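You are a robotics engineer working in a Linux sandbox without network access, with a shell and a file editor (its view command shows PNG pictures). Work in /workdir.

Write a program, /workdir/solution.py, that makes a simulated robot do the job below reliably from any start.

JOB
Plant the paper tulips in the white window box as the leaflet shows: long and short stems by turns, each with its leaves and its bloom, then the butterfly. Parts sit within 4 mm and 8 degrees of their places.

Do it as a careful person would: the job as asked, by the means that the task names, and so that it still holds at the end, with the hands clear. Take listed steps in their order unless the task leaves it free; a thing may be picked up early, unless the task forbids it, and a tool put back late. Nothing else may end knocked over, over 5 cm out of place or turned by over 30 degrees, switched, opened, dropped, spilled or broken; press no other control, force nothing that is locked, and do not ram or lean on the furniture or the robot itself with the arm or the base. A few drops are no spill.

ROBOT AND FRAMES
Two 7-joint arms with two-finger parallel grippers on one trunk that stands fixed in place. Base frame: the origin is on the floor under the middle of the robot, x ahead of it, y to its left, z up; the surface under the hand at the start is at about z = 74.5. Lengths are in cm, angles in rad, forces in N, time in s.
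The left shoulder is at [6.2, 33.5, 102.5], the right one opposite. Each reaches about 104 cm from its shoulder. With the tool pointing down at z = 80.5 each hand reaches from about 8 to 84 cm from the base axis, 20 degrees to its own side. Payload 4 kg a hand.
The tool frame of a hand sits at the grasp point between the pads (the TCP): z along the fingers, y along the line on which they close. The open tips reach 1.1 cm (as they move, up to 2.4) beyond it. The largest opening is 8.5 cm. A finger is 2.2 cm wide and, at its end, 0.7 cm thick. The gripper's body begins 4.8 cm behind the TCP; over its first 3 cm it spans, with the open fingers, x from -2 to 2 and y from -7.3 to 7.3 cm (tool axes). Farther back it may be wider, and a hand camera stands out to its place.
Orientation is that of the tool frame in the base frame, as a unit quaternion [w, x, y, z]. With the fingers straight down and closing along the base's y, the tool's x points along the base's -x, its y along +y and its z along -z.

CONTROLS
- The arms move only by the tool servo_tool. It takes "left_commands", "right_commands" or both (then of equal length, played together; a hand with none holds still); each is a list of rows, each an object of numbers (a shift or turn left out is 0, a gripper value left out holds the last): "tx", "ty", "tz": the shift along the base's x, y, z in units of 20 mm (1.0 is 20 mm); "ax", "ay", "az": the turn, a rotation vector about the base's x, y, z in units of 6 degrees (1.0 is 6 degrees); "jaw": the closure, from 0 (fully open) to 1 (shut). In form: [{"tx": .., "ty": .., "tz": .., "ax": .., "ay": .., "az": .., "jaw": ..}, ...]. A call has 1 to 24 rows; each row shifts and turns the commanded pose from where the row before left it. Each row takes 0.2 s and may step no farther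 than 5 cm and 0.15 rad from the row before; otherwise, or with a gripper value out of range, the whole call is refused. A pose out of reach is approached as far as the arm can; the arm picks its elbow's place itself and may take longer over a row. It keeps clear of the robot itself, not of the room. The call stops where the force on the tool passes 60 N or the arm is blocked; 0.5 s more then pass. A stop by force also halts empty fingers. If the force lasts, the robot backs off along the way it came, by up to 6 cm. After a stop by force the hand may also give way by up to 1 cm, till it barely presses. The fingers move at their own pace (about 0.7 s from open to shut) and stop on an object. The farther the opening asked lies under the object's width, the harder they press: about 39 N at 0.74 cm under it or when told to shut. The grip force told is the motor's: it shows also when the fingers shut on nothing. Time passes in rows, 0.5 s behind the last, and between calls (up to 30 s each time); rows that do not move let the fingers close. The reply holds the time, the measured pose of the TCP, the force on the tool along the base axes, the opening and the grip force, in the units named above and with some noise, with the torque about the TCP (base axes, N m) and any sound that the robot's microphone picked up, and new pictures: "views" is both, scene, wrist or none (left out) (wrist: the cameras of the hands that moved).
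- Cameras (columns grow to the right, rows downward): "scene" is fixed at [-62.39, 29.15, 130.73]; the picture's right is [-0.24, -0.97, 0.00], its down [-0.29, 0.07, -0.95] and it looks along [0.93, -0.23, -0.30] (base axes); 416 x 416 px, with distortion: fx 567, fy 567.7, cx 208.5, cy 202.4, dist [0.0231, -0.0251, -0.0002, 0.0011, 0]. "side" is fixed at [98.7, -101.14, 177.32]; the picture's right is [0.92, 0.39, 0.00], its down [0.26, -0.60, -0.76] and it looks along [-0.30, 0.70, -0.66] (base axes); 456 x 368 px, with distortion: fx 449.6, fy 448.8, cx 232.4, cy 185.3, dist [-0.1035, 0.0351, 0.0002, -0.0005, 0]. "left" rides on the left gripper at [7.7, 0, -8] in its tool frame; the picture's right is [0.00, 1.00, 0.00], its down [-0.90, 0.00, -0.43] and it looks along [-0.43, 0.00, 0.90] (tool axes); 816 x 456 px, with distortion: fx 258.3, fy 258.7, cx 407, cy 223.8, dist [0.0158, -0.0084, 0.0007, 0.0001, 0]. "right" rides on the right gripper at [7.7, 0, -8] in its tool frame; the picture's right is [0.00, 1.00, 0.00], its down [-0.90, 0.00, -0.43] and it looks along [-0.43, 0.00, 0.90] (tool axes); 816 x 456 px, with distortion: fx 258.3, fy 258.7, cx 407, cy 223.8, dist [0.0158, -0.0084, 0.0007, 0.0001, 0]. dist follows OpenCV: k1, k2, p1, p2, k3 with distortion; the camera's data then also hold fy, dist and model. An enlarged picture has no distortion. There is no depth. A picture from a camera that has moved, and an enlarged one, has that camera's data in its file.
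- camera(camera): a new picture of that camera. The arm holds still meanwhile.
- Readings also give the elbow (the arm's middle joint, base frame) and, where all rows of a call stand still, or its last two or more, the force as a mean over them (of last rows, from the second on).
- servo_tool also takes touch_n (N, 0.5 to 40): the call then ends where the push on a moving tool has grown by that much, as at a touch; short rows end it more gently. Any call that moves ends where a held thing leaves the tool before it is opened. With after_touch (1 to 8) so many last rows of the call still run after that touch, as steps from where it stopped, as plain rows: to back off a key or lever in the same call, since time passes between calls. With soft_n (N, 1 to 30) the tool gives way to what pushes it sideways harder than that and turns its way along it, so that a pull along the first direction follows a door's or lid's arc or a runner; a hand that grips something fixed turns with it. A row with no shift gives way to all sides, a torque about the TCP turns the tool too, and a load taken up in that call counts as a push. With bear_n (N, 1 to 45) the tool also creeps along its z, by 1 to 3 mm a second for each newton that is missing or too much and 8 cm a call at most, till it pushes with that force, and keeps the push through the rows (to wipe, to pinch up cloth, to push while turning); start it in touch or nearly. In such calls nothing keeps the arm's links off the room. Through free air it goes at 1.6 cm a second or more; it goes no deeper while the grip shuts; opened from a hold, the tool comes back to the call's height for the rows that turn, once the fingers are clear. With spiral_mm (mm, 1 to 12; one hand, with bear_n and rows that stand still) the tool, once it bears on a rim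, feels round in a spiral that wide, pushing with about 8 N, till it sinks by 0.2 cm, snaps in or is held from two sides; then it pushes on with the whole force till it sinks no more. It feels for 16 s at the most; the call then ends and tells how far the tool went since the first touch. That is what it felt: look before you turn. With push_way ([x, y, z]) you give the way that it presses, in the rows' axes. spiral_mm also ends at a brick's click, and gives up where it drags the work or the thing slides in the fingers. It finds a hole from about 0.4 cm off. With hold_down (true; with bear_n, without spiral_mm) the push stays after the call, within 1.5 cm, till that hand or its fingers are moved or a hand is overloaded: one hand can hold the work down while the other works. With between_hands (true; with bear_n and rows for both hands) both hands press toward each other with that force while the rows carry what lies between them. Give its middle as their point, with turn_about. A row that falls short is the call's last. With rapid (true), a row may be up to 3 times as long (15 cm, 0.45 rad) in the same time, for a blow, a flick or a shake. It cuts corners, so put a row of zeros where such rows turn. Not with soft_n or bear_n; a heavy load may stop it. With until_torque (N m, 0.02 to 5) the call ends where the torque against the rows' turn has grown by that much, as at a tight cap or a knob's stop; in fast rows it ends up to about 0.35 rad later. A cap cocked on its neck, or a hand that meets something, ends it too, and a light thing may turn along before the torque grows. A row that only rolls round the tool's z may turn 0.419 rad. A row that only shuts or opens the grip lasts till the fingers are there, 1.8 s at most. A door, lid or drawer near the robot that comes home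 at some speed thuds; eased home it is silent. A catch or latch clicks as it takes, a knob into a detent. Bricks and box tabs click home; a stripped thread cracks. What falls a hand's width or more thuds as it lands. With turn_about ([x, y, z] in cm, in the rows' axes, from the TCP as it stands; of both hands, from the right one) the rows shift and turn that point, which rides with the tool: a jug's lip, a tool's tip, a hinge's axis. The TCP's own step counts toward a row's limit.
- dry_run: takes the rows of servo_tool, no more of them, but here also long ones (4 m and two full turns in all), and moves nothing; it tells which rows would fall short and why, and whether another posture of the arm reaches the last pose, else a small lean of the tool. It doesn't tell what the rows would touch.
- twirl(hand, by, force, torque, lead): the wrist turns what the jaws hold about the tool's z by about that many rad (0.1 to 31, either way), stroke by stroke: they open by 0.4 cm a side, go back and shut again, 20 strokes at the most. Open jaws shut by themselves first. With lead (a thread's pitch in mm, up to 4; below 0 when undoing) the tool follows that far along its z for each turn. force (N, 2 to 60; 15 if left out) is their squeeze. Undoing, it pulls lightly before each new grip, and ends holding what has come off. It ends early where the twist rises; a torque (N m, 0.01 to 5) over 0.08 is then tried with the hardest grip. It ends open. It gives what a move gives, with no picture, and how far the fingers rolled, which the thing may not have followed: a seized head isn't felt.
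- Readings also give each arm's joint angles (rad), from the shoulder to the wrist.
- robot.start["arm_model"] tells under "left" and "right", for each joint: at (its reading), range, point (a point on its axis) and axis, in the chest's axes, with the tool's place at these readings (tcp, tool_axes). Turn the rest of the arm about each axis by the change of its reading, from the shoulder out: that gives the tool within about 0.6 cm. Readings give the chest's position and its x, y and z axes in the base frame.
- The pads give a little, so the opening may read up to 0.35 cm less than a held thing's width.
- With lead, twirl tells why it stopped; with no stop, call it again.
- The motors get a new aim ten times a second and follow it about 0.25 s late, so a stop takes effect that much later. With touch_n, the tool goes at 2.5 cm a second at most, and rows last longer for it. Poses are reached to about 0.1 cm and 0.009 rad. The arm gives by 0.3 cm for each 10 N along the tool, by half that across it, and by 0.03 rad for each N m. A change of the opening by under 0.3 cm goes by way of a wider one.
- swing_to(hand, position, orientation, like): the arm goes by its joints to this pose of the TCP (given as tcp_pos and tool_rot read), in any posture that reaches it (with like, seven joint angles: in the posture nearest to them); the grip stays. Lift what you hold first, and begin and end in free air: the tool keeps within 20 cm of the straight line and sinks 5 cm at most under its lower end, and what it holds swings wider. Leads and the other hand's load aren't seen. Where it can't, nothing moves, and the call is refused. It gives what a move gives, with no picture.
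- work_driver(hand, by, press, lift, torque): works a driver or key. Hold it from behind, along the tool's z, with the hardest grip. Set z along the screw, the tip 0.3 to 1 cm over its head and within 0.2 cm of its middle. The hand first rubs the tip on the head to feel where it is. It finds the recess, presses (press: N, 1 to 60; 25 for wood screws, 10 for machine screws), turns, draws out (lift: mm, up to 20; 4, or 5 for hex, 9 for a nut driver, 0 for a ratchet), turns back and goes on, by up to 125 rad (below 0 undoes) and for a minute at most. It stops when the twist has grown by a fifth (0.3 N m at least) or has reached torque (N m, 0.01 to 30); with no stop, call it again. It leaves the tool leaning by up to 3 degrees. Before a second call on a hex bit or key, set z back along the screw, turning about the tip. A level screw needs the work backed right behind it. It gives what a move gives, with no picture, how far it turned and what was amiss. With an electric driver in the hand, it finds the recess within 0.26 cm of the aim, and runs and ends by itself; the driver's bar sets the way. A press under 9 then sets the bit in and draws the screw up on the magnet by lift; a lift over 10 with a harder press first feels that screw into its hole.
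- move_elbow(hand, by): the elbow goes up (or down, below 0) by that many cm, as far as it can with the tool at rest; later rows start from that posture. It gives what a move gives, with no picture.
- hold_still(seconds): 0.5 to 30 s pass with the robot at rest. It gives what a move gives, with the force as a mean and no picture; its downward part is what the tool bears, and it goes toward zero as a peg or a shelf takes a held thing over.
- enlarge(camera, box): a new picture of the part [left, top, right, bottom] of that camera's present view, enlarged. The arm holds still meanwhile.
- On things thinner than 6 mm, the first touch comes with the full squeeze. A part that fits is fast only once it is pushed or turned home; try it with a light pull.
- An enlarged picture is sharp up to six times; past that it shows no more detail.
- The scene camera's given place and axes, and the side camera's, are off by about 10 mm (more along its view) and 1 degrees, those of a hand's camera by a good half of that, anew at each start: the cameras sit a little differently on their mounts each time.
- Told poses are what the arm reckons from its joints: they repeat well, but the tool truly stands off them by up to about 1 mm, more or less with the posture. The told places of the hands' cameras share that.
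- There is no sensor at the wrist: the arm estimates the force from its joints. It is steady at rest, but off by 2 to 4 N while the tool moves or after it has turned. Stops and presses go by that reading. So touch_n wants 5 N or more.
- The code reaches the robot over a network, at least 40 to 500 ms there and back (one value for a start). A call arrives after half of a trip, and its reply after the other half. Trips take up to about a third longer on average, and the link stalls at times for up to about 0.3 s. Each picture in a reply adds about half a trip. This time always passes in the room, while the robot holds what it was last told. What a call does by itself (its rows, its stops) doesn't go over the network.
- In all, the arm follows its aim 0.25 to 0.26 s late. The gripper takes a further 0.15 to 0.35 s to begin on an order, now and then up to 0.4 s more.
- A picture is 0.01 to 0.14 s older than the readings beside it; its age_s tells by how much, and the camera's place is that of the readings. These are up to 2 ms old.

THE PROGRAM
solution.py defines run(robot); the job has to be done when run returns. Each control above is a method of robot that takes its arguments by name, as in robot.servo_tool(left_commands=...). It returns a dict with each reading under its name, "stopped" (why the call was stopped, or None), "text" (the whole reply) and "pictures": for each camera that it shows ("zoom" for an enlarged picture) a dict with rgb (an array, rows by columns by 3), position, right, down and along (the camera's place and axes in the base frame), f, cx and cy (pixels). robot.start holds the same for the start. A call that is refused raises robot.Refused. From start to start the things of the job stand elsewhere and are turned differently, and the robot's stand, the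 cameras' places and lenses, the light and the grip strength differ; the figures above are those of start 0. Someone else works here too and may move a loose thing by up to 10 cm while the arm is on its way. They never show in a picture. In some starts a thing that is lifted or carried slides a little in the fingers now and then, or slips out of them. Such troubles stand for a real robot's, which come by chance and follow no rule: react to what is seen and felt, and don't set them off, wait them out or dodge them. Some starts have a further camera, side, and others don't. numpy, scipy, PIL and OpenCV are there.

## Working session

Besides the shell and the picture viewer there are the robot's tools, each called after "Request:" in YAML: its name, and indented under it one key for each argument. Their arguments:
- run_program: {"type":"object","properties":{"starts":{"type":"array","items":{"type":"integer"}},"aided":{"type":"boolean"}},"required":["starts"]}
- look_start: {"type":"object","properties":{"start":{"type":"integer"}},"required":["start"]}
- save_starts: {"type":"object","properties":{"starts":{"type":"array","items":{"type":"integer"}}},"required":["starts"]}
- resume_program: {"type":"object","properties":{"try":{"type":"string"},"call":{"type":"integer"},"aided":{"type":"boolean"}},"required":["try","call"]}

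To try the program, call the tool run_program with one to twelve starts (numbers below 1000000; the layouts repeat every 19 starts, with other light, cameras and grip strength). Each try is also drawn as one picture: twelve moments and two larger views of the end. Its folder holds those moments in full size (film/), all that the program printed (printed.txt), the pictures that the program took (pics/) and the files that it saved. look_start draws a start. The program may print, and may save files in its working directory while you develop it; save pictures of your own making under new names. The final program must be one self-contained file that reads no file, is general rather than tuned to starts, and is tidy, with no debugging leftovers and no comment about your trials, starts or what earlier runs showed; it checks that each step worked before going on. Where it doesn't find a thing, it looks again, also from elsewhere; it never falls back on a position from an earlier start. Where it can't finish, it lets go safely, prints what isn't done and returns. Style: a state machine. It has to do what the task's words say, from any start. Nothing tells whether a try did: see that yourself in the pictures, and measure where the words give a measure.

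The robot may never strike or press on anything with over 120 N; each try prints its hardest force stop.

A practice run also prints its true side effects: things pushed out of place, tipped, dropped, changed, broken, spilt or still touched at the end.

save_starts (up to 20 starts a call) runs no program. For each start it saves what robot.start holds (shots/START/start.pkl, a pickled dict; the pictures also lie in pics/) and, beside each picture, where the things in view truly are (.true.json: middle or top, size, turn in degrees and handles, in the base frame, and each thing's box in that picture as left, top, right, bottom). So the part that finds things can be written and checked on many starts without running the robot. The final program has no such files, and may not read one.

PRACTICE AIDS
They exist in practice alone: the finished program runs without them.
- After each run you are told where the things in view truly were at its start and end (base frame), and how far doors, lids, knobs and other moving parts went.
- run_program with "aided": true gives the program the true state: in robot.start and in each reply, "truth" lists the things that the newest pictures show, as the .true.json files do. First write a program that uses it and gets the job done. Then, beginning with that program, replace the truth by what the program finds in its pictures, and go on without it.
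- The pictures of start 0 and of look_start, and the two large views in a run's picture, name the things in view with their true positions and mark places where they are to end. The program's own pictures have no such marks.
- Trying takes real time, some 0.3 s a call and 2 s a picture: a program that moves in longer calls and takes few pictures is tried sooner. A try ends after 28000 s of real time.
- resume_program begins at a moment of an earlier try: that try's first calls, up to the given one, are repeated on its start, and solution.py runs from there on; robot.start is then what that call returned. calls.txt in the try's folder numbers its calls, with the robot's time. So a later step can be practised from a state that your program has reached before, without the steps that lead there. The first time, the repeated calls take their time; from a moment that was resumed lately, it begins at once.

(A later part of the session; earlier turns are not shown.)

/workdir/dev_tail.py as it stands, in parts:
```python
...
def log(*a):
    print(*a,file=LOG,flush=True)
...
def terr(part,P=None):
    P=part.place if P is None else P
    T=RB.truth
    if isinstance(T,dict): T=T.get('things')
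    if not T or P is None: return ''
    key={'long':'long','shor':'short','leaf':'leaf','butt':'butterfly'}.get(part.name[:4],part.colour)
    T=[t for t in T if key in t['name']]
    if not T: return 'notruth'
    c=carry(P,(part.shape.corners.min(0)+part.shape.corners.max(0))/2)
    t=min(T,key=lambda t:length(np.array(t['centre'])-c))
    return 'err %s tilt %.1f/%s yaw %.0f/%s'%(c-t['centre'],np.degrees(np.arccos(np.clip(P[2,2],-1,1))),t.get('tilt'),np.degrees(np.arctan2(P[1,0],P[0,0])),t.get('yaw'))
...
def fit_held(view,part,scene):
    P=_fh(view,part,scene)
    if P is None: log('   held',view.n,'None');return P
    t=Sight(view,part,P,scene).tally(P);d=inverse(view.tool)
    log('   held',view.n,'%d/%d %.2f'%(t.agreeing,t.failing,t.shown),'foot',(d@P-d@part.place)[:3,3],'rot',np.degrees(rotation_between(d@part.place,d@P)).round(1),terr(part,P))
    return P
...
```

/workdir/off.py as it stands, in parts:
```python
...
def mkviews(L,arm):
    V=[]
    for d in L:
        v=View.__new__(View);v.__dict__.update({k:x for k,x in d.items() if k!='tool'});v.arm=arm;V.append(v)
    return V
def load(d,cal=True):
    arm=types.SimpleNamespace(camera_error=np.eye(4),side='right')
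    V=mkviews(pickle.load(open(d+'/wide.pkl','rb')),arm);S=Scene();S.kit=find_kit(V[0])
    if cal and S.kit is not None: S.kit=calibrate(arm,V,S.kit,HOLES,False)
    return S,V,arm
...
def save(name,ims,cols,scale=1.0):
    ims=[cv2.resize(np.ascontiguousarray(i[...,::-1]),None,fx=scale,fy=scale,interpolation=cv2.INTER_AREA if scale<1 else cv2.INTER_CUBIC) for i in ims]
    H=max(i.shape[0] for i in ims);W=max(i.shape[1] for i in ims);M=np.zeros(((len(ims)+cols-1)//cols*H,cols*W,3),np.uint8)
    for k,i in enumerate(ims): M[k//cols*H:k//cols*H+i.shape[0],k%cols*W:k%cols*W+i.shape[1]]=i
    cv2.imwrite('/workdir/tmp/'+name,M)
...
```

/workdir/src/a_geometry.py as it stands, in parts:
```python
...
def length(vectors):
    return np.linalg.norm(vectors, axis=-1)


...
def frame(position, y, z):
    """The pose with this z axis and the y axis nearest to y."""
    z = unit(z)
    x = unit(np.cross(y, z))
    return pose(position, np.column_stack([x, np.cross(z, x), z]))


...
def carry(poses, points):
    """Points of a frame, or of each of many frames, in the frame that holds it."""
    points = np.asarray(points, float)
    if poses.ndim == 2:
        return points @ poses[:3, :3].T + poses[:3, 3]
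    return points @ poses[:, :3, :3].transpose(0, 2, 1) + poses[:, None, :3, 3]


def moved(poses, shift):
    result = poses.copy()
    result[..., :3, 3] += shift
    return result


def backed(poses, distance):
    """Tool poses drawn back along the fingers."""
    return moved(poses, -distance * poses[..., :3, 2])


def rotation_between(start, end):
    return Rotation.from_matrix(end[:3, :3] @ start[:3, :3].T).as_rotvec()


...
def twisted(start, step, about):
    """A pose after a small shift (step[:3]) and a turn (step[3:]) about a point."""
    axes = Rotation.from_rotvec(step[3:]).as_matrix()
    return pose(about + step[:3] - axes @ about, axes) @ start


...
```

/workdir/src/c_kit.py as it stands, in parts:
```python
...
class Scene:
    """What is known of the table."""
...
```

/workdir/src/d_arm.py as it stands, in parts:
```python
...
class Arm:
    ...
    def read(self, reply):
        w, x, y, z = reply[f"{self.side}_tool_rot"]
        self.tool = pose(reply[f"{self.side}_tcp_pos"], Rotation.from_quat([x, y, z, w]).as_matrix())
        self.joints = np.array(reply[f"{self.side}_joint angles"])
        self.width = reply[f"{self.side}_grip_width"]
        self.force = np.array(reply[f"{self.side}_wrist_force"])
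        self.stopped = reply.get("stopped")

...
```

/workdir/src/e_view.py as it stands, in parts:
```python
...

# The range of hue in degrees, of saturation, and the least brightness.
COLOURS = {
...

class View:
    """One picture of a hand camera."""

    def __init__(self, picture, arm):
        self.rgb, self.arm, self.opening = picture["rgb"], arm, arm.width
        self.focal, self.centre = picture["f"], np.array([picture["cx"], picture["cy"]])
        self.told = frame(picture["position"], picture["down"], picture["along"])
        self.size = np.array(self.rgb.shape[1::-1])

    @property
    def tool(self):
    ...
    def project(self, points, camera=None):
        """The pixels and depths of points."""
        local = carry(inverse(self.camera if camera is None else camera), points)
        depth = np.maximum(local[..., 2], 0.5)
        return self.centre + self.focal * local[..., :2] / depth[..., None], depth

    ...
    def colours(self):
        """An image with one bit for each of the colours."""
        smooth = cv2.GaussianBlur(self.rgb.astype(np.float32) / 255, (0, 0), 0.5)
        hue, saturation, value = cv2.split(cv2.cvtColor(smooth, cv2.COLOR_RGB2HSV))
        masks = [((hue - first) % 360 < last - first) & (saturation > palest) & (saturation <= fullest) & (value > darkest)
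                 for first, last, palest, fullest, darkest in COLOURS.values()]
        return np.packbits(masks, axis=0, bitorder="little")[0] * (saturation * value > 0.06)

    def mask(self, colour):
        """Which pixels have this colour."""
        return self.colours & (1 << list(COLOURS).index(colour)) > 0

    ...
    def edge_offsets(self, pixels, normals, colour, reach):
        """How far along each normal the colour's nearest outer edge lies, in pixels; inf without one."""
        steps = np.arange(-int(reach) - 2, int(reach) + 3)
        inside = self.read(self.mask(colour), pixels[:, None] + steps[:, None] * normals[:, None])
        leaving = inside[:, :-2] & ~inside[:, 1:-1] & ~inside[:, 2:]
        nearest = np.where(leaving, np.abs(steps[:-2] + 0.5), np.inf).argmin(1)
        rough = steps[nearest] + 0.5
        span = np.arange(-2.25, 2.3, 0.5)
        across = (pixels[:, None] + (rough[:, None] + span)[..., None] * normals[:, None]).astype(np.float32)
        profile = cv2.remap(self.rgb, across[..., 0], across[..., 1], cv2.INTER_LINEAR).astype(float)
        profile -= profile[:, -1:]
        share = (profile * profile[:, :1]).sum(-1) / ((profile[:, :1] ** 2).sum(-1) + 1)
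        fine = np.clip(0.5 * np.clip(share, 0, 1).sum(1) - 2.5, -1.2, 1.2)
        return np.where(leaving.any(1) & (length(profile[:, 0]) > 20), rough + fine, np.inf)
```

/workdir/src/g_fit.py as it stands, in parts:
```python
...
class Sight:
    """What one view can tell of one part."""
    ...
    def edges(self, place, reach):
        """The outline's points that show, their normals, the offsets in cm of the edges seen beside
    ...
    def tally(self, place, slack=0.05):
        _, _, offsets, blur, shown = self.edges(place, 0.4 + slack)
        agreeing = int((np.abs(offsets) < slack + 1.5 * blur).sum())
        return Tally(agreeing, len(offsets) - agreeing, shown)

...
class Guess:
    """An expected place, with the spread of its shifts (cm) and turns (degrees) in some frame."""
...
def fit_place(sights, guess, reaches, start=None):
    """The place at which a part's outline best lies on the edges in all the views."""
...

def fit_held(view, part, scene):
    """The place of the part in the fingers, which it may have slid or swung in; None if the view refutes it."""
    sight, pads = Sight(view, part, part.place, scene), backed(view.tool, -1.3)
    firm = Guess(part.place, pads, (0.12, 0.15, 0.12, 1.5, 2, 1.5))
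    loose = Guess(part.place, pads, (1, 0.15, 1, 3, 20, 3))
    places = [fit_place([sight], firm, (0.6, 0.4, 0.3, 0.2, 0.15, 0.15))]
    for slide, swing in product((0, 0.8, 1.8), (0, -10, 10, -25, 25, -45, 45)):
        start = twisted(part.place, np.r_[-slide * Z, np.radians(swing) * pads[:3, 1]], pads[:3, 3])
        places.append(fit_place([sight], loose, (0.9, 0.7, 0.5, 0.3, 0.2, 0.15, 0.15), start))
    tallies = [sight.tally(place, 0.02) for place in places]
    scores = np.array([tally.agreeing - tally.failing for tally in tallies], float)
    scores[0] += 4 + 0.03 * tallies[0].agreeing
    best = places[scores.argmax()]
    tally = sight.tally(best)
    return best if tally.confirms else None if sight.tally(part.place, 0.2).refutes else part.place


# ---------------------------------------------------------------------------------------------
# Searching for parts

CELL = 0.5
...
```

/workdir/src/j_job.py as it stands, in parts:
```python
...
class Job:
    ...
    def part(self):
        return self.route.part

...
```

```bash
cd /workdir; head -50 runs/012_start5/log.txt | cut -c1-200
```

```text
5 68s survey missing [] kit [60.62  1.96 75.39] -44.96 cam [-0.03  0.14  0.52] [-0.07 -0.17  0.09] cpu 32
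27 68s choose long stem [-14.   -6.5   8. ] cost 0.1 right w 1.0 tilt 0 az -17 cpu 4
27 100s approach grasp err [-0.    0.06 -0.05] tilt 0.1/0 yaw -45/-45.0 
   held 35 50/10 0.79 foot [-0.06 -0.02  0.  ] rot [ 0.1 -0.2  0. ] err [-0.08 -0.04 -0.05] tilt 0.2/0 yaw -45/-45.0
29 115s grasp width 0.99 
35 119s bring aim goal tilt 0 az 82 
   held 38 56/11 0.87 foot [ 0.09  0.   -0.01] rot [-0.1  0.4  0. ] err [ 0.06 -0.03 -0.12] tilt 0.3/0 yaw -45/-57.0
36 120s aim mouth [ 0.01 -0.03  3.5 ] 
38 135s insert release left [ 0.03 -0.02 -0.09] f [0.1 0.7 1.8] 
46 140s release 1 [array([0.01, 0.15])] err [ 0.03 -0.04 -0.01] tilt 0.2/0 yaw -46/-57.0 
49 140s choose long stem [-14.    3.5   8.1] cost 0.3 right w 1.0 tilt 15 az 98 
49 143s approach grasp err [-0.03  0.02  0.01] tilt 0.0/0 yaw -58/-45.0 
   held 57 38/3 0.75 foot [0.14 0.02 0.04] rot [0.  0.6 0. ] err [ 0.01  0.03 -0.04] tilt 0.7/0 yaw -58/-45.0
51 158s grasp width 0.99 
57 164s bring aim goal tilt 14 az 73 
   held 60 45/4 0.91 foot [-0.14  0.07 -0.03] rot [-0.1 -0.6 -0. ] err [ 0.01 -0.05 -0.01] tilt 0.8/1 yaw -75/-61.0
58 165s aim mouth [ 0.01 -0.04  3.5 ] 
60 175s insert release left [ 0.   -0.05 -0.03] f [-0.7 -0.6  2.6] 
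64 179s release 1 [array([0.05, 0.23])] err [ 0.02 -0.06 -0.  ] tilt 0.2/0 yaw -45/-62.0 
67 179s choose long stem [-14.   -1.5   8. ] cost 0.3 right w 1.0 tilt 15 az 99 
67 183s approach grasp err [-0.08 -0.01  0.  ] tilt 0.1/0 yaw -56/-45.0 
   held 75 44/4 0.79 foot [ 0.09 -0.01  0.54] rot [0.1 2.6 0.1] err [-0.1 -0.1 -0.5] tilt 2.6/0 yaw -56/-45.0
69 198s grasp width 0.99 
75 204s bring aim stage [-14.    8.5   0. ] up 1.00 tilt 12 az 89 cpu 4
   held 78 42/11 0.91 foot [-0.3   0.08  0.18] rot [-0.2 -1.2 -0.2] err [-0.11 -0.24 -0.71] tilt 0.8/2 yaw -59/-48.0
76 205s aim mouth [0.   0.   2.65] 
   stop 85 stopped in row 4 (right hand): the force on the tool changed by as much as was asked; the commanded pose now l [56.91 18.11 93.8 ] [-1.1  1.5 -0.3]
   stop 86 stopped in row 8 (right hand): the force on the tool changed by as much as was asked; the commanded pose now l [56.93 18.09 93.59] [0.2 0.6 1.3]
78 228s insert aim left [-0.26 -0.22  1.29] f [  1.7  -2.  -13.2] 
   held 91 34/14 0.81 foot [0.25 0.06 0.06] rot [-0.3  0.9 -0.1] err [-0.19 -0.13 -1.  ] tilt 0.6/2 yaw -60/-55.0
89 229s aim mouth [0.   0.   2.65] 
   stop 92 stopped in row 4 (right hand): the arm was blocked; the commanded pose is now the measured one [56.72 17.91 93.21] [ 0.9 -0.6 -3.6]
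   stop 94 stopped in row 2 (right hand): the arm was blocked; the commanded pose is now the measured one [56.69 17.93 93.3 ] [ 1.2 -0.2 -3.1]
   stop 99 stopped in row 4 (right hand): the force on the tool changed by as much as was asked; the commanded pose now l [56.94 18.13 93.6 ] [-0.4 -0.3  0.3]
   stop 100 stopped in row 6 (right hand): the force on the tool changed by as much as was asked; the commanded pose now l [56.89 18.12 93.6 ] [-0.1  0.7  1.3]
   stop 101 stopped in row 4 (right hand): the force on the tool changed by as much as was asked; the commanded pose now l [56.87 18.1  93.6 ] [-0.2  0.2  1. ]
   stop 102 stopped in row 11 (right hand): the force on the tool changed by as much as was asked; the commanded pose now  [56.95 18.13 93.6 ] [0.2 0.7 0.4]
91 256s insert aim left [0.33 0.39 6.02] f [ 1.3 -0.7 -0.7] 
   held 105 38/12 0.86 foot [-0.2  -0.09 -0.05] rot [ 0.3 -0.8  0. ] err [-0.2  -0.23 -1.05] tilt 0.6/0 yaw -60/-56.0
103 258s aim mouth [0.   0.   2.65] 
   stop 110 stopped in row 4 (right hand): the force on the tool changed by as much as was asked; the commanded pose now l [56.9  17.93 93.33] [ 1.1 -1.2  0.5]
   stop 111 stopped in row 7 (right hand): the force on the tool changed by as much as was asked; the commanded pose now l [56.9  17.96 93.33] [-0.5 -0.2 -0.2]
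   stop 113 stopped in row 12 (right hand): the force on the tool changed by as much as was asked; the commanded pose now  [57.2  18.26 93.22] [ 0.  -0.4  1. ]
105 278s insert bring left [0.75 0.72 6.03] f [-1.3  0.6 -0.7] 
114 279s bring aim stage [-14.    8.5   0. ] up 1.00 tilt 13 az 90 
   held 117 34/10 0.86 foot [-0.84 -0.05 -0.46] rot [ 0.2 -4.  -0.1] err [-0.17 -0.21 -0.8 ] tilt 4.2/5 yaw -60/-56.0
115 280s aim mouth [-0.02 -0.05  2.65] 
   stop 122 stopped in row 4 (right hand): the force on the tool changed by as much as was asked; the commanded pose now l [56.61 17.78 93.27] [ 0.  -0.2  0.5]
   stop 123 stopped in row 7 (right hand): the force on the tool changed by as much as was asked; the commanded pose now l [56.62 17.78 93.27] [0.4 0.6 1. ]
   stop 125 stopped in row 13 (right hand): the force on the tool changed by as much as was asked; the commanded pose now  [57.02 18.18 93.05] [-0.5  0.9  0. ]
```

```bash
cd /workdir; cat >> off.py <<'E'
def events(d):
    import os
    out={}
    for e in pickle.load(open(d+'/ev.pkl','rb')):
        if e[0]=='view': out[e[1]]=e
    return out
def state(d,n,E=None):
    e=(E or events(d))[n];_,n,vd,side,kit,pl,ce,pi,tr=e[:9]
    arm=types.SimpleNamespace(camera_error=ce,side=side);v=mkviews([vd],arm)[0]
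    f=f'{d}/pics/{n+1:03d}_zoom.png';v.rgb=cv2.imread(f)[...,::-1].copy();v.n=n
    S=Scene();S.kit=kit
    for p,P in zip(S.parts,pl): p.place=P
    return S,v,(S.parts[pi] if pi is not None else None),tr
def tpose(tr,part):
    T=tr['things'] if isinstance(tr,dict) else tr
    key={'long':'long','shor':'short','leaf':'leaf','butt':'butterfly'}.get(part.name[:4],part.colour)
    c=carry(part.place,(part.shape.corners.min(0)+part.shape.corners.max(0))/2)
    t=min((t for t in T if key in t['name']),key=lambda t:length(np.array(t['centre'])-c))
    return t,moved(part.place,t['centre']-c)
def show(v,S,p,P,px=300,pad=1.25):
    q=v.project(carry(P,p.shape.corners))[0];c=(q.min(0)+q.max(0))/2;h=np.ptp(q,axis=0).max()/2*pad;k=px/2/h
    M=np.array([[k,0,px/2-k*c[0]],[0,k,px/2-k*c[1]]]);im=cv2.warpAffine(v.rgb,M,(px,px),flags=cv2.INTER_CUBIC)
    si=Sight(v,p,P,S);pts,n,o,b,sh=si.edges(P,.45)
    for a,oo,bb in zip(v.project(pts)[0]@M[:,:2].T+M[:,2],o,b): cv2.circle(im,tuple(np.round(a).astype(int).tolist()),1,(255,255,255) if abs(oo)<.05+1.5*bb else (255,0,0),-1)
    t=si.tally(P);cv2.putText(im,'%d %d/%d %.2f'%(v.n,t.agreeing,t.failing,t.shown),(2,12),0,.45,(255,255,0),1)
    return im
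E
cat > t10.py <<'E'
exec(open('off.py').read())
ims=[]
for d,ns in (('runs/012_start0',(69,107,36,74)),('runs/012_start5',(75,))):
    E=events(d)
    for n in ns:
        S,v,p,tr=state(d,n,E);t,P=tpose(tr,p)
        ims.append(show(v,S,p,P,260));ims.append(show(v,S,p,fit_held(v,p,S),260))
save('a.png',ims[0::2]+ims[1::2],5)
E
ls runs/012_start0/pics | sed -n 9,14p; OMP_NUM_THREADS=1 python t10.py; grep -B6 -A1 "does not show" runs/012_start12/log.txt | head -12 | cut -c1-200
```

```text
006_zoom.json
006_zoom.png
010_zoom.json
010_zoom.png
013_zoom.json
013_zoom.png
408 752s approach grasp err [ 0.14 -0.09  0.15] tilt 84.4/85 yaw 55/-125.0 
   held 416 50/20 0.42 foot [-0.05 -0.05  0.28] rot [ 0.3 -3.6  0.2] err [ 0.23 -0.15  0.19] tilt 80.8/85 yaw 55/-125.0
410 760s grasp width 0.80 
416 766s bring aim stage [-14.  -16.5   0. ] up 1.00 tilt 46 az 0 
   held 420 None
   held 421 None
418 767s aim SETBACK the butterfly does not show in the fingers
422 770s bring aim stage [-14.  -16.5   0. ] up 1.00 tilt 46 az 0 
   held 425 None
   held 426 None
423 771s aim SETBACK the butterfly does not show in the fingers
427 774s bring aim stage [-14.  -16.5   0. ] up 1.00 tilt 46 az 0 [ WARN:0@0.755] global loadsave.cpp:275 findDecoder imread_('runs/012_start0/pics/070_zoom.png'): can't open/read file: check file path/integrity
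Traceback (most recent call last):
  File "/workdir/t10.py", line 6, in <module>
    S,v,p,tr=state(d,n,E);t,P=tpose(tr,p)
             ~~~~~^^^^^^^
  File "<string>", line 68, in state
TypeError: 'NoneType' object is not subscriptable
```

View /workdir/tmp/a.png

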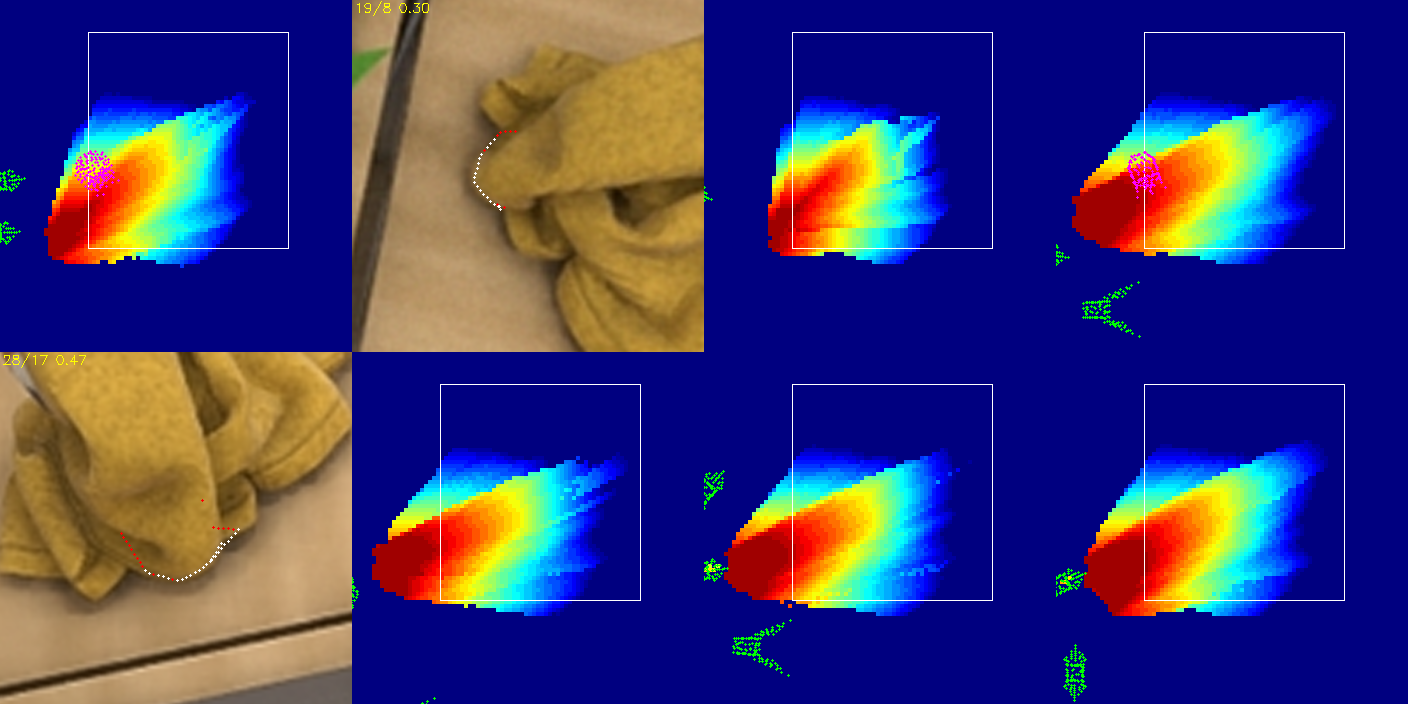

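```bash
cd /workdir; ls runs/012_start0/pics/*zoom.png | wc -l; grep -c enlarge runs/012_start0/calls.txt;  ls runs/012_start5/pics/*zoom.png | wc -l; grep -c enlarge runs/012_start5/calls.txt; python - <<'E'
s=open('off.py').read()
s=s.replace("f=f'{d}/pics/{n+1:03d}_zoom.png';","f=sorted(glob.glob(d+'/pics/*_zoom.png'),key=lambda f:int(f.split('/')[-1].split('_')[0]))[sorted(E or events(d)).index(n)];")
open('off.py','w').write(s)
E
rm tmp/a.png; OMP_NUM_THREADS=1 python t10.py
```

```text
46
46
220
220
```

View /workdir/tmp/a.png

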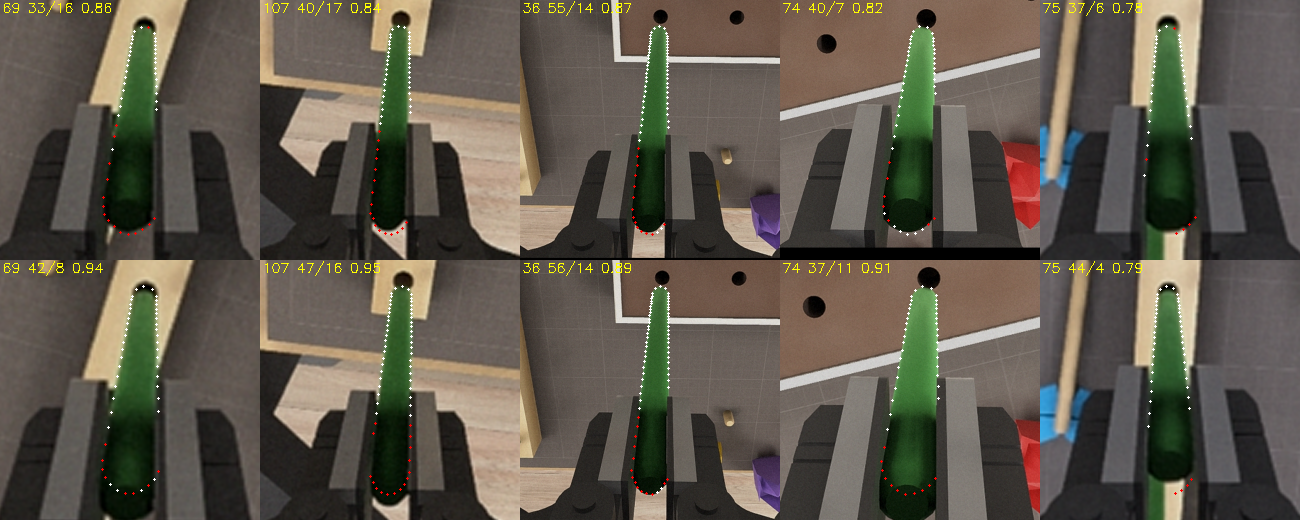

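```bash
cd /workdir; cat > t11.py <<'E'
exec(open('off.py').read())
ims=[]
for d,ns in (('runs/012_start0',(69,107,36)),('runs/012_start5',(75,38)),('runs/012_start12',None)):
    E=events(d)
    if ns is None: ns=[sorted(E)[11],sorted(E)[12]]
    for n in ns:
        S,v,p,tr=state(d,n,E);t,P=tpose(tr,p);top=p.shape.core[2]*2
        sm=cv2.GaussianBlur(v.rgb.astype(np.float32),(0,0),.5)
        q=v.project(carry(P,[(0,0,top-k) for k in (0,.5,1,2,3,6)]))[0];pad=v.project(carry(v.tool,[(1.1,.65,0)]))[0]
        print(n,v.read(sm,q).round().astype(int).tolist(),v.read(sm,pad).round().astype(int).tolist(),'noise',(v.rgb.astype(float)-cv2.GaussianBlur(v.rgb.astype(np.float32),(0,0),1.5))[v.rgb.max(2)<40].std(0))
d='runs/012_start12';E=events(d)
for n in (409,416,420,421):
    n=min(E,key=lambda k:abs(k-n));S,v,p,tr=state(d,n,E);ims.append(show(v,S,p,p.place,330,1.5));print(n,tpose(tr,p)[0])
save('a.png',ims,4)
E
OMP_NUM_THREADS=1 python t11.py
```

```text
69 [[8, 18, 5], [6, 21, 5], [24, 51, 20], [19, 39, 12], [15, 34, 12], [47, 88, 41]] [[94, 90, 86]] noise [5.92 5.66 5.27]
107 [[9, 21, 7], [10, 26, 8], [11, 28, 8], [12, 29, 9], [11, 29, 8], [42, 84, 35]] [[98, 89, 80]] noise [5.17 5.   4.72]
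36 [[6, 17, 5], [14, 33, 11], [17, 41, 14], [18, 41, 16], [21, 44, 18], [47, 93, 40]] [[103, 95, 89]] noise [6.29 6.05 5.52]
75 [[8, 22, 8], [9, 28, 11], [29, 61, 28], [27, 57, 28], [20, 43, 19], [47, 93, 47]] [[90, 91, 94]] noise [6.6  6.4  6.13]
38 [[5, 20, 7], [20, 45, 20], [23, 51, 22], [25, 55, 25], [26, 58, 26], [52, 103, 50]] [[76, 74, 74]] noise [6.62 6.4  6.  ]
33 [[8, 21, 6], [8, 22, 7], [16, 37, 12], [16, 38, 15], [9, 25, 7], [50, 94, 43]] [[103, 101, 97]] noise [8.36 8.02 7.64]
36 [[13, 31, 12], [26, 51, 24], [37, 74, 32], [37, 73, 35], [33, 63, 29], [68, 127, 60]] [[131, 125, 122]] noise [6.84 6.49 6.05]
408 {'name': 'orange paper tulip', 'centre': [76.2, 0.5, 92.9], 'size': [3.7, 3.7, 5.0], 'yaw': -45.0, 'tilt': 0, 'foot_top_z': [90.4, 95.4]}
416 {'name': 'blue butterfly pick', 'centre': [53.0, 10.5, 78.0], 'size': [5.0, 1.7, 11.8], 'yaw': -125.0, 'tilt': 85, 'foot_top_z': [76.6, 79.4]}
420 {'name': 'blue butterfly pick', 'centre': [39.6, 13.9, 87.5], 'size': [5.0, 1.7, 11.8], 'yaw': 46.0, 'tilt': 4, 'foot_top_z': [81.6, 93.5]}
421 {'name': 'blue butterfly pick', 'centre': [39.6, 13.9, 87.5], 'size': [5.0, 1.7, 11.8], 'yaw': 46.0, 'tilt': 4, 'foot_top_z': [81.6, 93.5]}
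```

View /workdir/tmp/a.png

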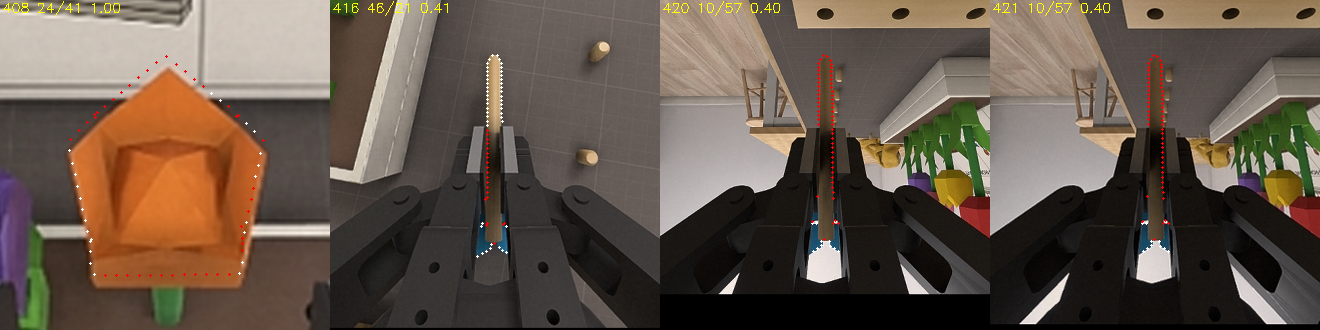

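```bash
cd /workdir; cat > t12.py <<'E'
exec(open('off.py').read())
import re
for d in ('runs/012_start12','runs/012_start5'):
    E=events(d)
    for n in E:
        if E[n][7]==15 and ('held %d '%n) in open(d+'/log.txt').read():
            S,v,p,tr=state(d,n,E)
            sm=cv2.cvtColor(cv2.GaussianBlur(v.rgb.astype(np.float32)/255,(0,0),.5),cv2.COLOR_RGB2HSV)
            f=lambda pts:' '.join('%d/%.2f/%.2f'%tuple(x) for x in v.read(sm,v.project(carry(p.place,pts))[0]))
            print(n,f([(0,0,k) for k in (.6,2,4,6,8)]),'| side',f([(.9*np.cos(a),.9*np.sin(a),1) for a in (0,1.57,3.14,4.7)]))
E
OMP_NUM_THREADS=1 python t12.py | awk '!s[$2$3]++' | head -14
```

```text
416 33/0.38/0.84 34/0.36/0.83 33/0.33/0.73 35/0.49/0.11 33/0.43/0.25 | side 20/0.16/0.33 32/0.37/0.83 21/0.15/0.38 33/0.38/0.84
420 32/0.51/0.34 33/0.53/0.34 30/0.49/0.30 26/0.62/0.08 32/0.44/0.24 | side 23/0.14/0.35 31/0.51/0.35 32/0.41/0.41 31/0.51/0.36
421 31/0.52/0.35 33/0.53/0.32 32/0.50/0.27 30/0.66/0.05 32/0.45/0.25 | side 17/0.13/0.33 32/0.52/0.33 32/0.42/0.36 32/0.52/0.35
425 32/0.54/0.35 32/0.53/0.34 31/0.50/0.28 31/0.71/0.06 32/0.44/0.26 | side 18/0.14/0.35 32/0.52/0.35 32/0.40/0.42 34/0.52/0.36
426 31/0.52/0.35 31/0.51/0.34 32/0.50/0.28 34/0.63/0.04 33/0.45/0.26 | side 16/0.13/0.33 32/0.53/0.33 32/0.42/0.36 33/0.52/0.34
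430 32/0.52/0.36 32/0.53/0.36 31/0.51/0.30 27/0.62/0.07 35/0.41/0.25 | side 20/0.15/0.36 32/0.52/0.37 32/0.41/0.38 32/0.52/0.36
431 31/0.53/0.34 32/0.51/0.34 34/0.49/0.29 22/0.69/0.04 35/0.44/0.25 | side 20/0.13/0.34 33/0.52/0.34 32/0.40/0.35 32/0.53/0.34
1788 34/0.36/0.81 34/0.35/0.82 34/0.35/0.71 20/0.41/0.04 31/0.26/0.35 | side 327/0.07/0.40 34/0.37/0.81 349/0.09/0.24 34/0.36/0.81
1791 33/0.45/0.40 33/0.44/0.38 31/0.44/0.29 21/0.59/0.05 28/0.32/0.26 | side 22/0.19/0.62 34/0.43/0.39 325/0.04/0.34 33/0.45/0.40
1792 32/0.47/0.35 32/0.45/0.34 34/0.46/0.26 35/0.64/0.03 30/0.37/0.19 | side 21/0.20/0.57 30/0.44/0.34 331/0.05/0.31 32/0.47/0.35
1796 32/0.46/0.40 33/0.43/0.39 34/0.42/0.31 30/0.52/0.06 33/0.34/0.27 | side 25/0.22/0.65 32/0.44/0.39 325/0.05/0.35 31/0.46/0.41
1797 31/0.47/0.38 31/0.43/0.37 32/0.42/0.29 28/0.58/0.03 36/0.35/0.22 | side 25/0.22/0.62 34/0.44/0.35 336/0.06/0.34 32/0.47/0.37
1801 31/0.48/0.34 32/0.43/0.35 31/0.43/0.26 30/0.64/0.04 33/0.35/0.24 | side 24/0.20/0.57 33/0.43/0.35 325/0.06/0.30 34/0.47/0.35
1802 32/0.46/0.32 34/0.44/0.31 34/0.45/0.24 22/0.59/0.03 30/0.39/0.18 | side 27/0.23/0.53 33/0.43/0.31 332/0.07/0.29 31/0.48/0.32
```

```bash
cd /workdir; cat > ed.py <<'E'
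def sub(f,a,b,n=1):
    f='/workdir/'+f;s=open(f).read();assert s.count(a)>=1,(f,a);open(f,'w').write(s.replace(a,b) if n==0 else s.replace(a,b,n))
def cut(f,a,b,new):
    f='/workdir/'+f;s=open(f).read();i=s.index(a);j=s.index(b,i) if b else len(s);open(f,'w').write(s[:i]+new+s[j:])
E
python - <<'E'
from ed import *
f='src/e_view.py'
cut(f,'# The range of hue','\n\nclass View','''# The range of hue in degrees, and of saturation.
COLOURS = {
    "red": (-8, 11, 0.5, 1), "orange": (11, 33, 0.55, 1), "yellow": (35, 65, 0.58, 1), "green": (70, 150, 0.25, 1),
    "blue": (170, 228, 0.2, 1), "purple": (245, 295, 0.25, 1), "pink": (300, 352, 0.25, 1), "wood": (25, 50, 0.22, 0.62),
}
''')
cut(f,'        masks = [((hue','\n    def mask','''        masks = [((hue - first) % 360 < last - first) & (saturation > palest) & (saturation <= fullest)
                 for first, last, palest, fullest in COLOURS.values()]
        tinted = (saturation * value > 0.035) & ((saturation > 0.3) | (value > 0.4))
        return np.packbits(masks, axis=0, bitorder="little")[0] * tinted
''')
sub(f,'(length(profile[:, 0]) > 20)','(length(profile[:, 0]) > 12)')
E
cat > t13.py <<'E'
exec(open('off.py').read())
if len(sys.argv)>2: exec(open(sys.argv[2]).read())
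import re
rows={}
for d in sorted(glob.glob(sys.argv[1])):
    E=events(d);L=open(d+'/log.txt').read();seen={}
    for n in sorted(E):
        if ('held %d '%n) not in L: continue
        S,v,p,tr=state(d,n,E);key=(E[n][7],v.focal>300)
        seen[key]=seen.get(key,0)+1
        if seen[key]>1: continue
        t,P=tpose(tr,p)
        if t['tilt']>1 or P[2,2]<.9997: continue
        R=frame((0,0,0),P[:3,1],Z);c=(p.shape.corners.min(0)+p.shape.corners.max(0))/2;P=moved(R,t['centre']-carry(R,c))
        pads=backed(v.tool,-1.3)
        for sl,sw in ((0,0),(.3,0),(.7,0),(1.5,0),(0,4),(0,-12),(.5,8)):
            p.place=twisted(P,np.r_[sl*Z,np.radians(sw)*pads[:3,1]],pads[:3,3]);F=fit_held(v,p,S)
            e=(9,9) if F is None else (length((F-P)[:2,3]),abs((F-P)[2,3]))
            rows.setdefault((p.name.split()[-1],'zoom' if key[1] else 'wide'),{}).setdefault((sl,sw),[]).append(e+(n,))
for k,r in rows.items():
    print(k,len(r[0,0]),' | '.join('%.2f %.2f z%.2f'%(np.median(np.array(e)[:,0]),np.array(e)[:,0].max(),np.array(e)[:,1].max()) for e in r.values()))
E
OMP_NUM_THREADS=1 timeout 550 python t13.py 'runs/012_*'
```

```text
('stem', 'wide') 15 0.12 0.32 z0.65 | 0.10 0.25 z0.61 | 0.17 0.32 z0.57 | 0.17 0.26 z0.76 | 0.23 0.53 z0.65 | 0.16 0.32 z0.73 | 0.19 0.34 z0.62
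('stem', 'zoom') 14 0.11 0.19 z0.48 | 0.11 0.22 z0.39 | 0.11 0.23 z0.35 | 0.13 0.32 z1.50 | 0.10 0.34 z0.45 | 0.10 0.17 z0.38 | 0.12 0.18 z0.29
('bloom', 'wide') 12 0.07 0.14 z0.20 | 0.07 0.19 z0.25 | 0.07 0.50 z0.21 | 0.07 0.12 z0.22 | 0.15 0.50 z0.17 | 0.07 0.19 z0.21 | 0.09 0.17 z0.21
('bloom', 'zoom') 11 0.10 0.14 z0.11 | 0.10 0.14 z0.22 | 0.07 0.14 z0.17 | 0.07 0.21 z0.21 | 0.13 0.21 z0.18 | 0.08 0.13 z0.17 | 0.08 0.16 z0.17
('pair', 'wide') 8 0.10 0.19 z0.07 | 0.12 0.23 z0.23 | 0.09 0.20 z0.14 | 0.10 0.25 z0.16 | 0.17 0.30 z0.08 | 0.12 0.21 z0.10 | 0.12 0.21 z0.08
('pair', 'zoom') 7 0.07 0.18 z0.03 | 0.07 0.21 z0.17 | 0.08 0.20 z0.06 | 0.07 0.20 z0.08 | 0.16 0.23 z0.05 | 0.12 0.20 z0.09 | 0.09 0.19 z0.05
('butterfly', 'zoom') 1 0.44 0.44 z0.22 | 0.48 0.48 z0.24 | 0.28 0.28 z0.15 | 0.23 0.23 z0.14 | 0.48 0.48 z0.25 | 0.44 0.44 z0.22 | 0.42 0.42 z0.22
```

```bash
cd /workdir; cat > t14.py <<'E'
exec(open('off.py').read())
ims=[];tips=[]
for d,ns in (('runs/012_start0',(36,54,74)),('runs/012_start5',(38,60))):
    E=events(d)
    for n in ns:
        S,v,p,tr=state(d,n,E);t,P=tpose(tr,p);top=p.shape.core[2]*2;p.place=P;F=fit_held(v,p,S)
        for z,L,sp in ((top-.3,ims,1.3),(.3,tips,1.3)):
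            q,dep=v.project(carry(P,(0,0,z)));h=sp*v.focal/dep;k=130/h
            M=np.array([[k,0,130-k*q[0]],[0,k,130-k*q[1]]]);im=cv2.warpAffine(v.rgb,M,(260,260),flags=cv2.INTER_CUBIC)
            if z>1: im=np.clip(im.astype(float)*3.5,0,255).astype(np.uint8)
            pts,nn,o,b,sh=Sight(v,p,F,S).edges(F,.3)
            for a,n_,oo in zip(v.project(pts)[0],nn,o):
                cv2.circle(im,tuple(np.round(a@M[:,:2].T+M[:,2]).astype(int).tolist()),2,(255,0,255),-1)
                if np.isfinite(oo): cv2.circle(im,tuple(np.round((a+n_*oo*v.focal/dep)@M[:,:2].T+M[:,2]).astype(int).tolist()),1,(255,255,0),-1)
            L.append(im)
        print(n,(F-P)[:3,3],(F-P)[:3,2]*top+(F-P)[:3,3])
save('a.png',ims+tips,5)
E
OMP_NUM_THREADS=1 python t14.py
```

```text
36 [ 0.01  0.07 -0.03] [ 0.01  0.04 -0.03]
54 [0.05 0.03 0.  ] [ 0.01 -0.04  0.  ]
74 [-0.06 -0.01 -0.37] [-0.21 -0.04 -0.37]
38 [ 0.09 -0.01 -0.3 ] [-0.17 -0.25 -0.31]
60 [-0.06 -0.1  -0.02] [ 0.05 -0.01 -0.02]
```

View /workdir/tmp/a.png

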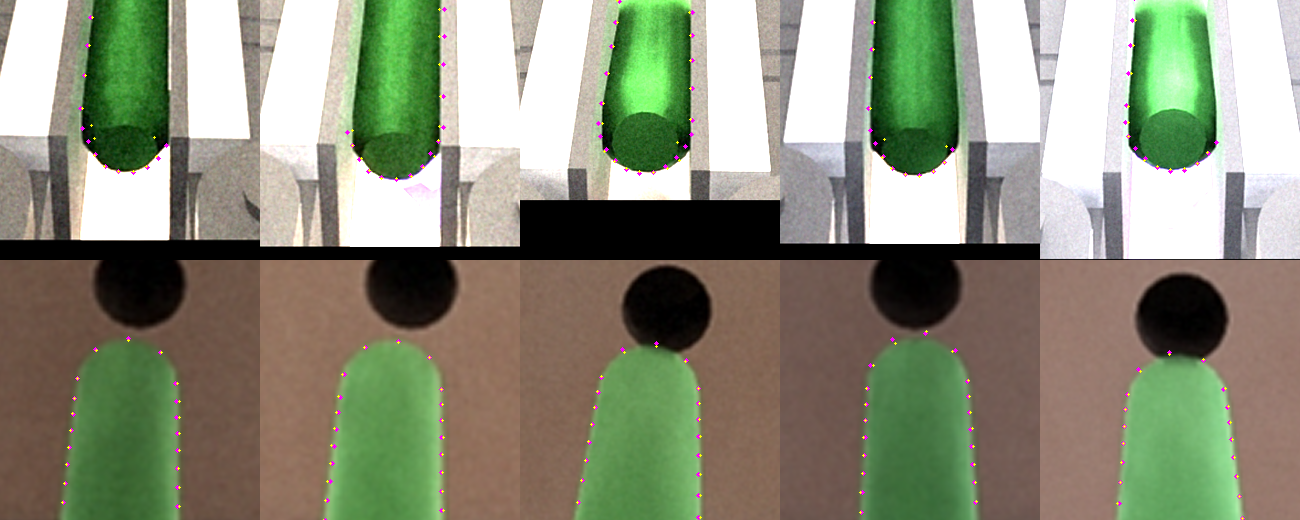

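```bash
cd /workdir; python - <<'E'
from ed import *
f='src/e_view.py'
cut(f,'        rough = steps[nearest] + 0.5',None,'''        offsets = steps[nearest] + 0.5
        span = np.linspace(-2.25, 2.25, 10) * np.clip(self.focal / 400, 1, 1.8)
        for _ in range(2):
            across = (pixels[:, None] + (offsets[:, None] + span)[..., None] * normals[:, None]).astype(np.float32)
            profile = cv2.remap(self.rgb, across[..., 0], across[..., 1], cv2.INTER_LINEAR).astype(float)
            profile -= profile[:, -1:]
            share = (profile * profile[:, :1]).sum(-1) / ((profile[:, :1] ** 2).sum(-1) + 1)
            offsets = offsets + np.clip(np.clip(share, 0, 1).sum(1) - 5, -2, 2) * (span[1] - span[0])
        return np.where(leaving.any(1) & (length(profile[:, 0]) > 12), offsets, np.inf)


''')
f='src/g_fit.py'
cut(f,'def fit_held(','# -----','''def fit_held(view, part, scene):
    """The place of the part in the fingers; None if the view refutes it. It most likely sits as it did,
    else it has sagged and swung about the pads, else it has shifted some other way between them."""
    sight, pads = Sight(view, part, part.place, scene), backed(view.tool, -1.3)
    plumb = frame(pads[:3, 3], pads[:3, 1], np.cross(np.cross(pads[:3, 1], Z), pads[:3, 1]))
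    starts = [twisted(part.place, np.r_[-sag * Z, np.radians(swing) * pads[:3, 1]], pads[:3, 3])
              for sag, swing in product((0, 0.8, 1.8), (0, -10, 10, -25, 25, -45, 45))]
    cases = [(1, (0.1, 0.15, 0.1, 1.5, 1.5, 1.5), starts[:1]), (0.94, (0.1, 0.15, 1, 2, 20, 2), starts),
             (0.82, (1, 0.15, 1, 3, 20, 3), starts)]
    fits = []
    for odds, spread, some in cases:
        for start in some:
            place = fit_place([sight], Guess(part.place, plumb, spread), (0.8, 0.6, 0.4, 0.3, 0.2, 0.15, 0.15), start)
            _, _, offsets, blur, _ = sight.edges(place, 0.3)
            fits.append((odds * (np.exp(-(offsets / (1.5 * blur)) ** 2) - 0.3).sum(), place))
    best = max(fits, key=lambda fit: fit[0])[1]
    return best if sight.tally(best).confirms else None if sight.tally(part.place, 0.2).refutes else part.place


''')
E
OMP_NUM_THREADS=1 timeout 550 python t13.py 'runs/012_*'
```

```text
('stem', 'wide') 15 0.10 0.29 z0.81 | 0.15 0.38 z0.72 | 0.16 0.40 z0.62 | 0.16 0.51 z0.40 | 0.19 0.51 z0.81 | 0.18 0.33 z0.77 | 0.23 0.42 z0.69
('stem', 'zoom') 14 0.11 0.17 z0.50 | 0.12 0.17 z0.64 | 0.12 0.17 z0.30 | 0.13 0.23 z1.24 | 0.13 0.17 z0.43 | 0.12 0.17 z0.60 | 0.11 0.20 z0.28
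('bloom', 'wide') 12 0.05 0.14 z0.17 | 0.08 0.13 z0.24 | 0.05 0.12 z0.18 | 0.05 0.12 z0.19 | 0.08 0.19 z0.18 | 0.07 0.14 z0.16 | 0.07 0.39 z0.17
('bloom', 'zoom') 11 0.10 0.14 z0.16 | 0.10 0.13 z0.16 | 0.10 0.12 z0.17 | 0.08 0.12 z0.17 | 0.10 0.14 z0.16 | 0.10 0.13 z0.16 | 0.10 0.14 z0.15
('pair', 'wide') 8 0.10 0.21 z0.09 | 0.08 0.23 z0.23 | 0.08 0.24 z0.19 | 0.09 0.29 z0.18 | 0.06 0.20 z0.16 | 0.08 0.23 z0.15 | 0.09 0.20 z0.15
('pair', 'zoom') 7 0.07 0.18 z0.03 | 0.05 0.19 z0.07 | 0.04 0.19 z0.07 | 0.04 0.18 z0.08 | 0.05 0.19 z0.06 | 0.06 0.19 z0.09 | 0.07 0.20 z0.05
('butterfly', 'zoom') 1 0.29 0.29 z0.16 | 0.39 0.39 z0.20 | 0.27 0.27 z0.16 | 0.18 0.18 z0.14 | 0.37 0.37 z0.18 | 0.32 0.32 z0.17 | 0.50 0.50 z0.27
```

```bash
cd /workdir; grep -c "plumb" src/g_fit.py; cat > t15.py <<'E'
exec(open('off.py').read())
ims=[]
for d in sorted(glob.glob('runs/012_*')):
    E=events(d);L=open(d+'/log.txt').read();seen=set()
    for n in sorted(E):
        if ('held %d '%n) not in L or E[n][7]>4: continue
        S,v,p,tr=state(d,n,E);key=(E[n][7],v.focal>300)
        if key in seen: continue
        seen.add(key);t,P=tpose(tr,p)
        if t['tilt']>1 or P[2,2]<.9997: continue
        R=frame((0,0,0),P[:3,1],Z);c=(p.shape.corners.min(0)+p.shape.corners.max(0))/2;P=moved(R,t['centre']-carry(R,c));p.place=P
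        F=fit_held(v,p,S)
        if abs((F-P)[2,3])>.25:
            print(d,n,round(v.focal),(F-P)[:3,3],np.degrees(rotation_between(P,F)));ims+=[show(v,S,p,P,260),show(v,S,p,F,260)]
save('a.png',ims[0::2][:5]+ims[1::2][:5],min(5,len(ims)//2))
E
OMP_NUM_THREADS=1 python t15.py
```

```text
2
runs/012_start12 72 243 [ 0.13  0.09 -0.27] [ 0.52 -0.24  0.03]
runs/012_start12 77 1415 [ 0.04 -0.06 -0.5 ] [0.29 0.26 0.07]
runs/012_start12 136 1047 [ 0.14  0.01 -0.45] [ 2.14 -0.04 -0.02]
runs/012_start5 1466 243 [-0.24 -0.16 -0.81] [ 1.73 -1.56 -0.03]
```

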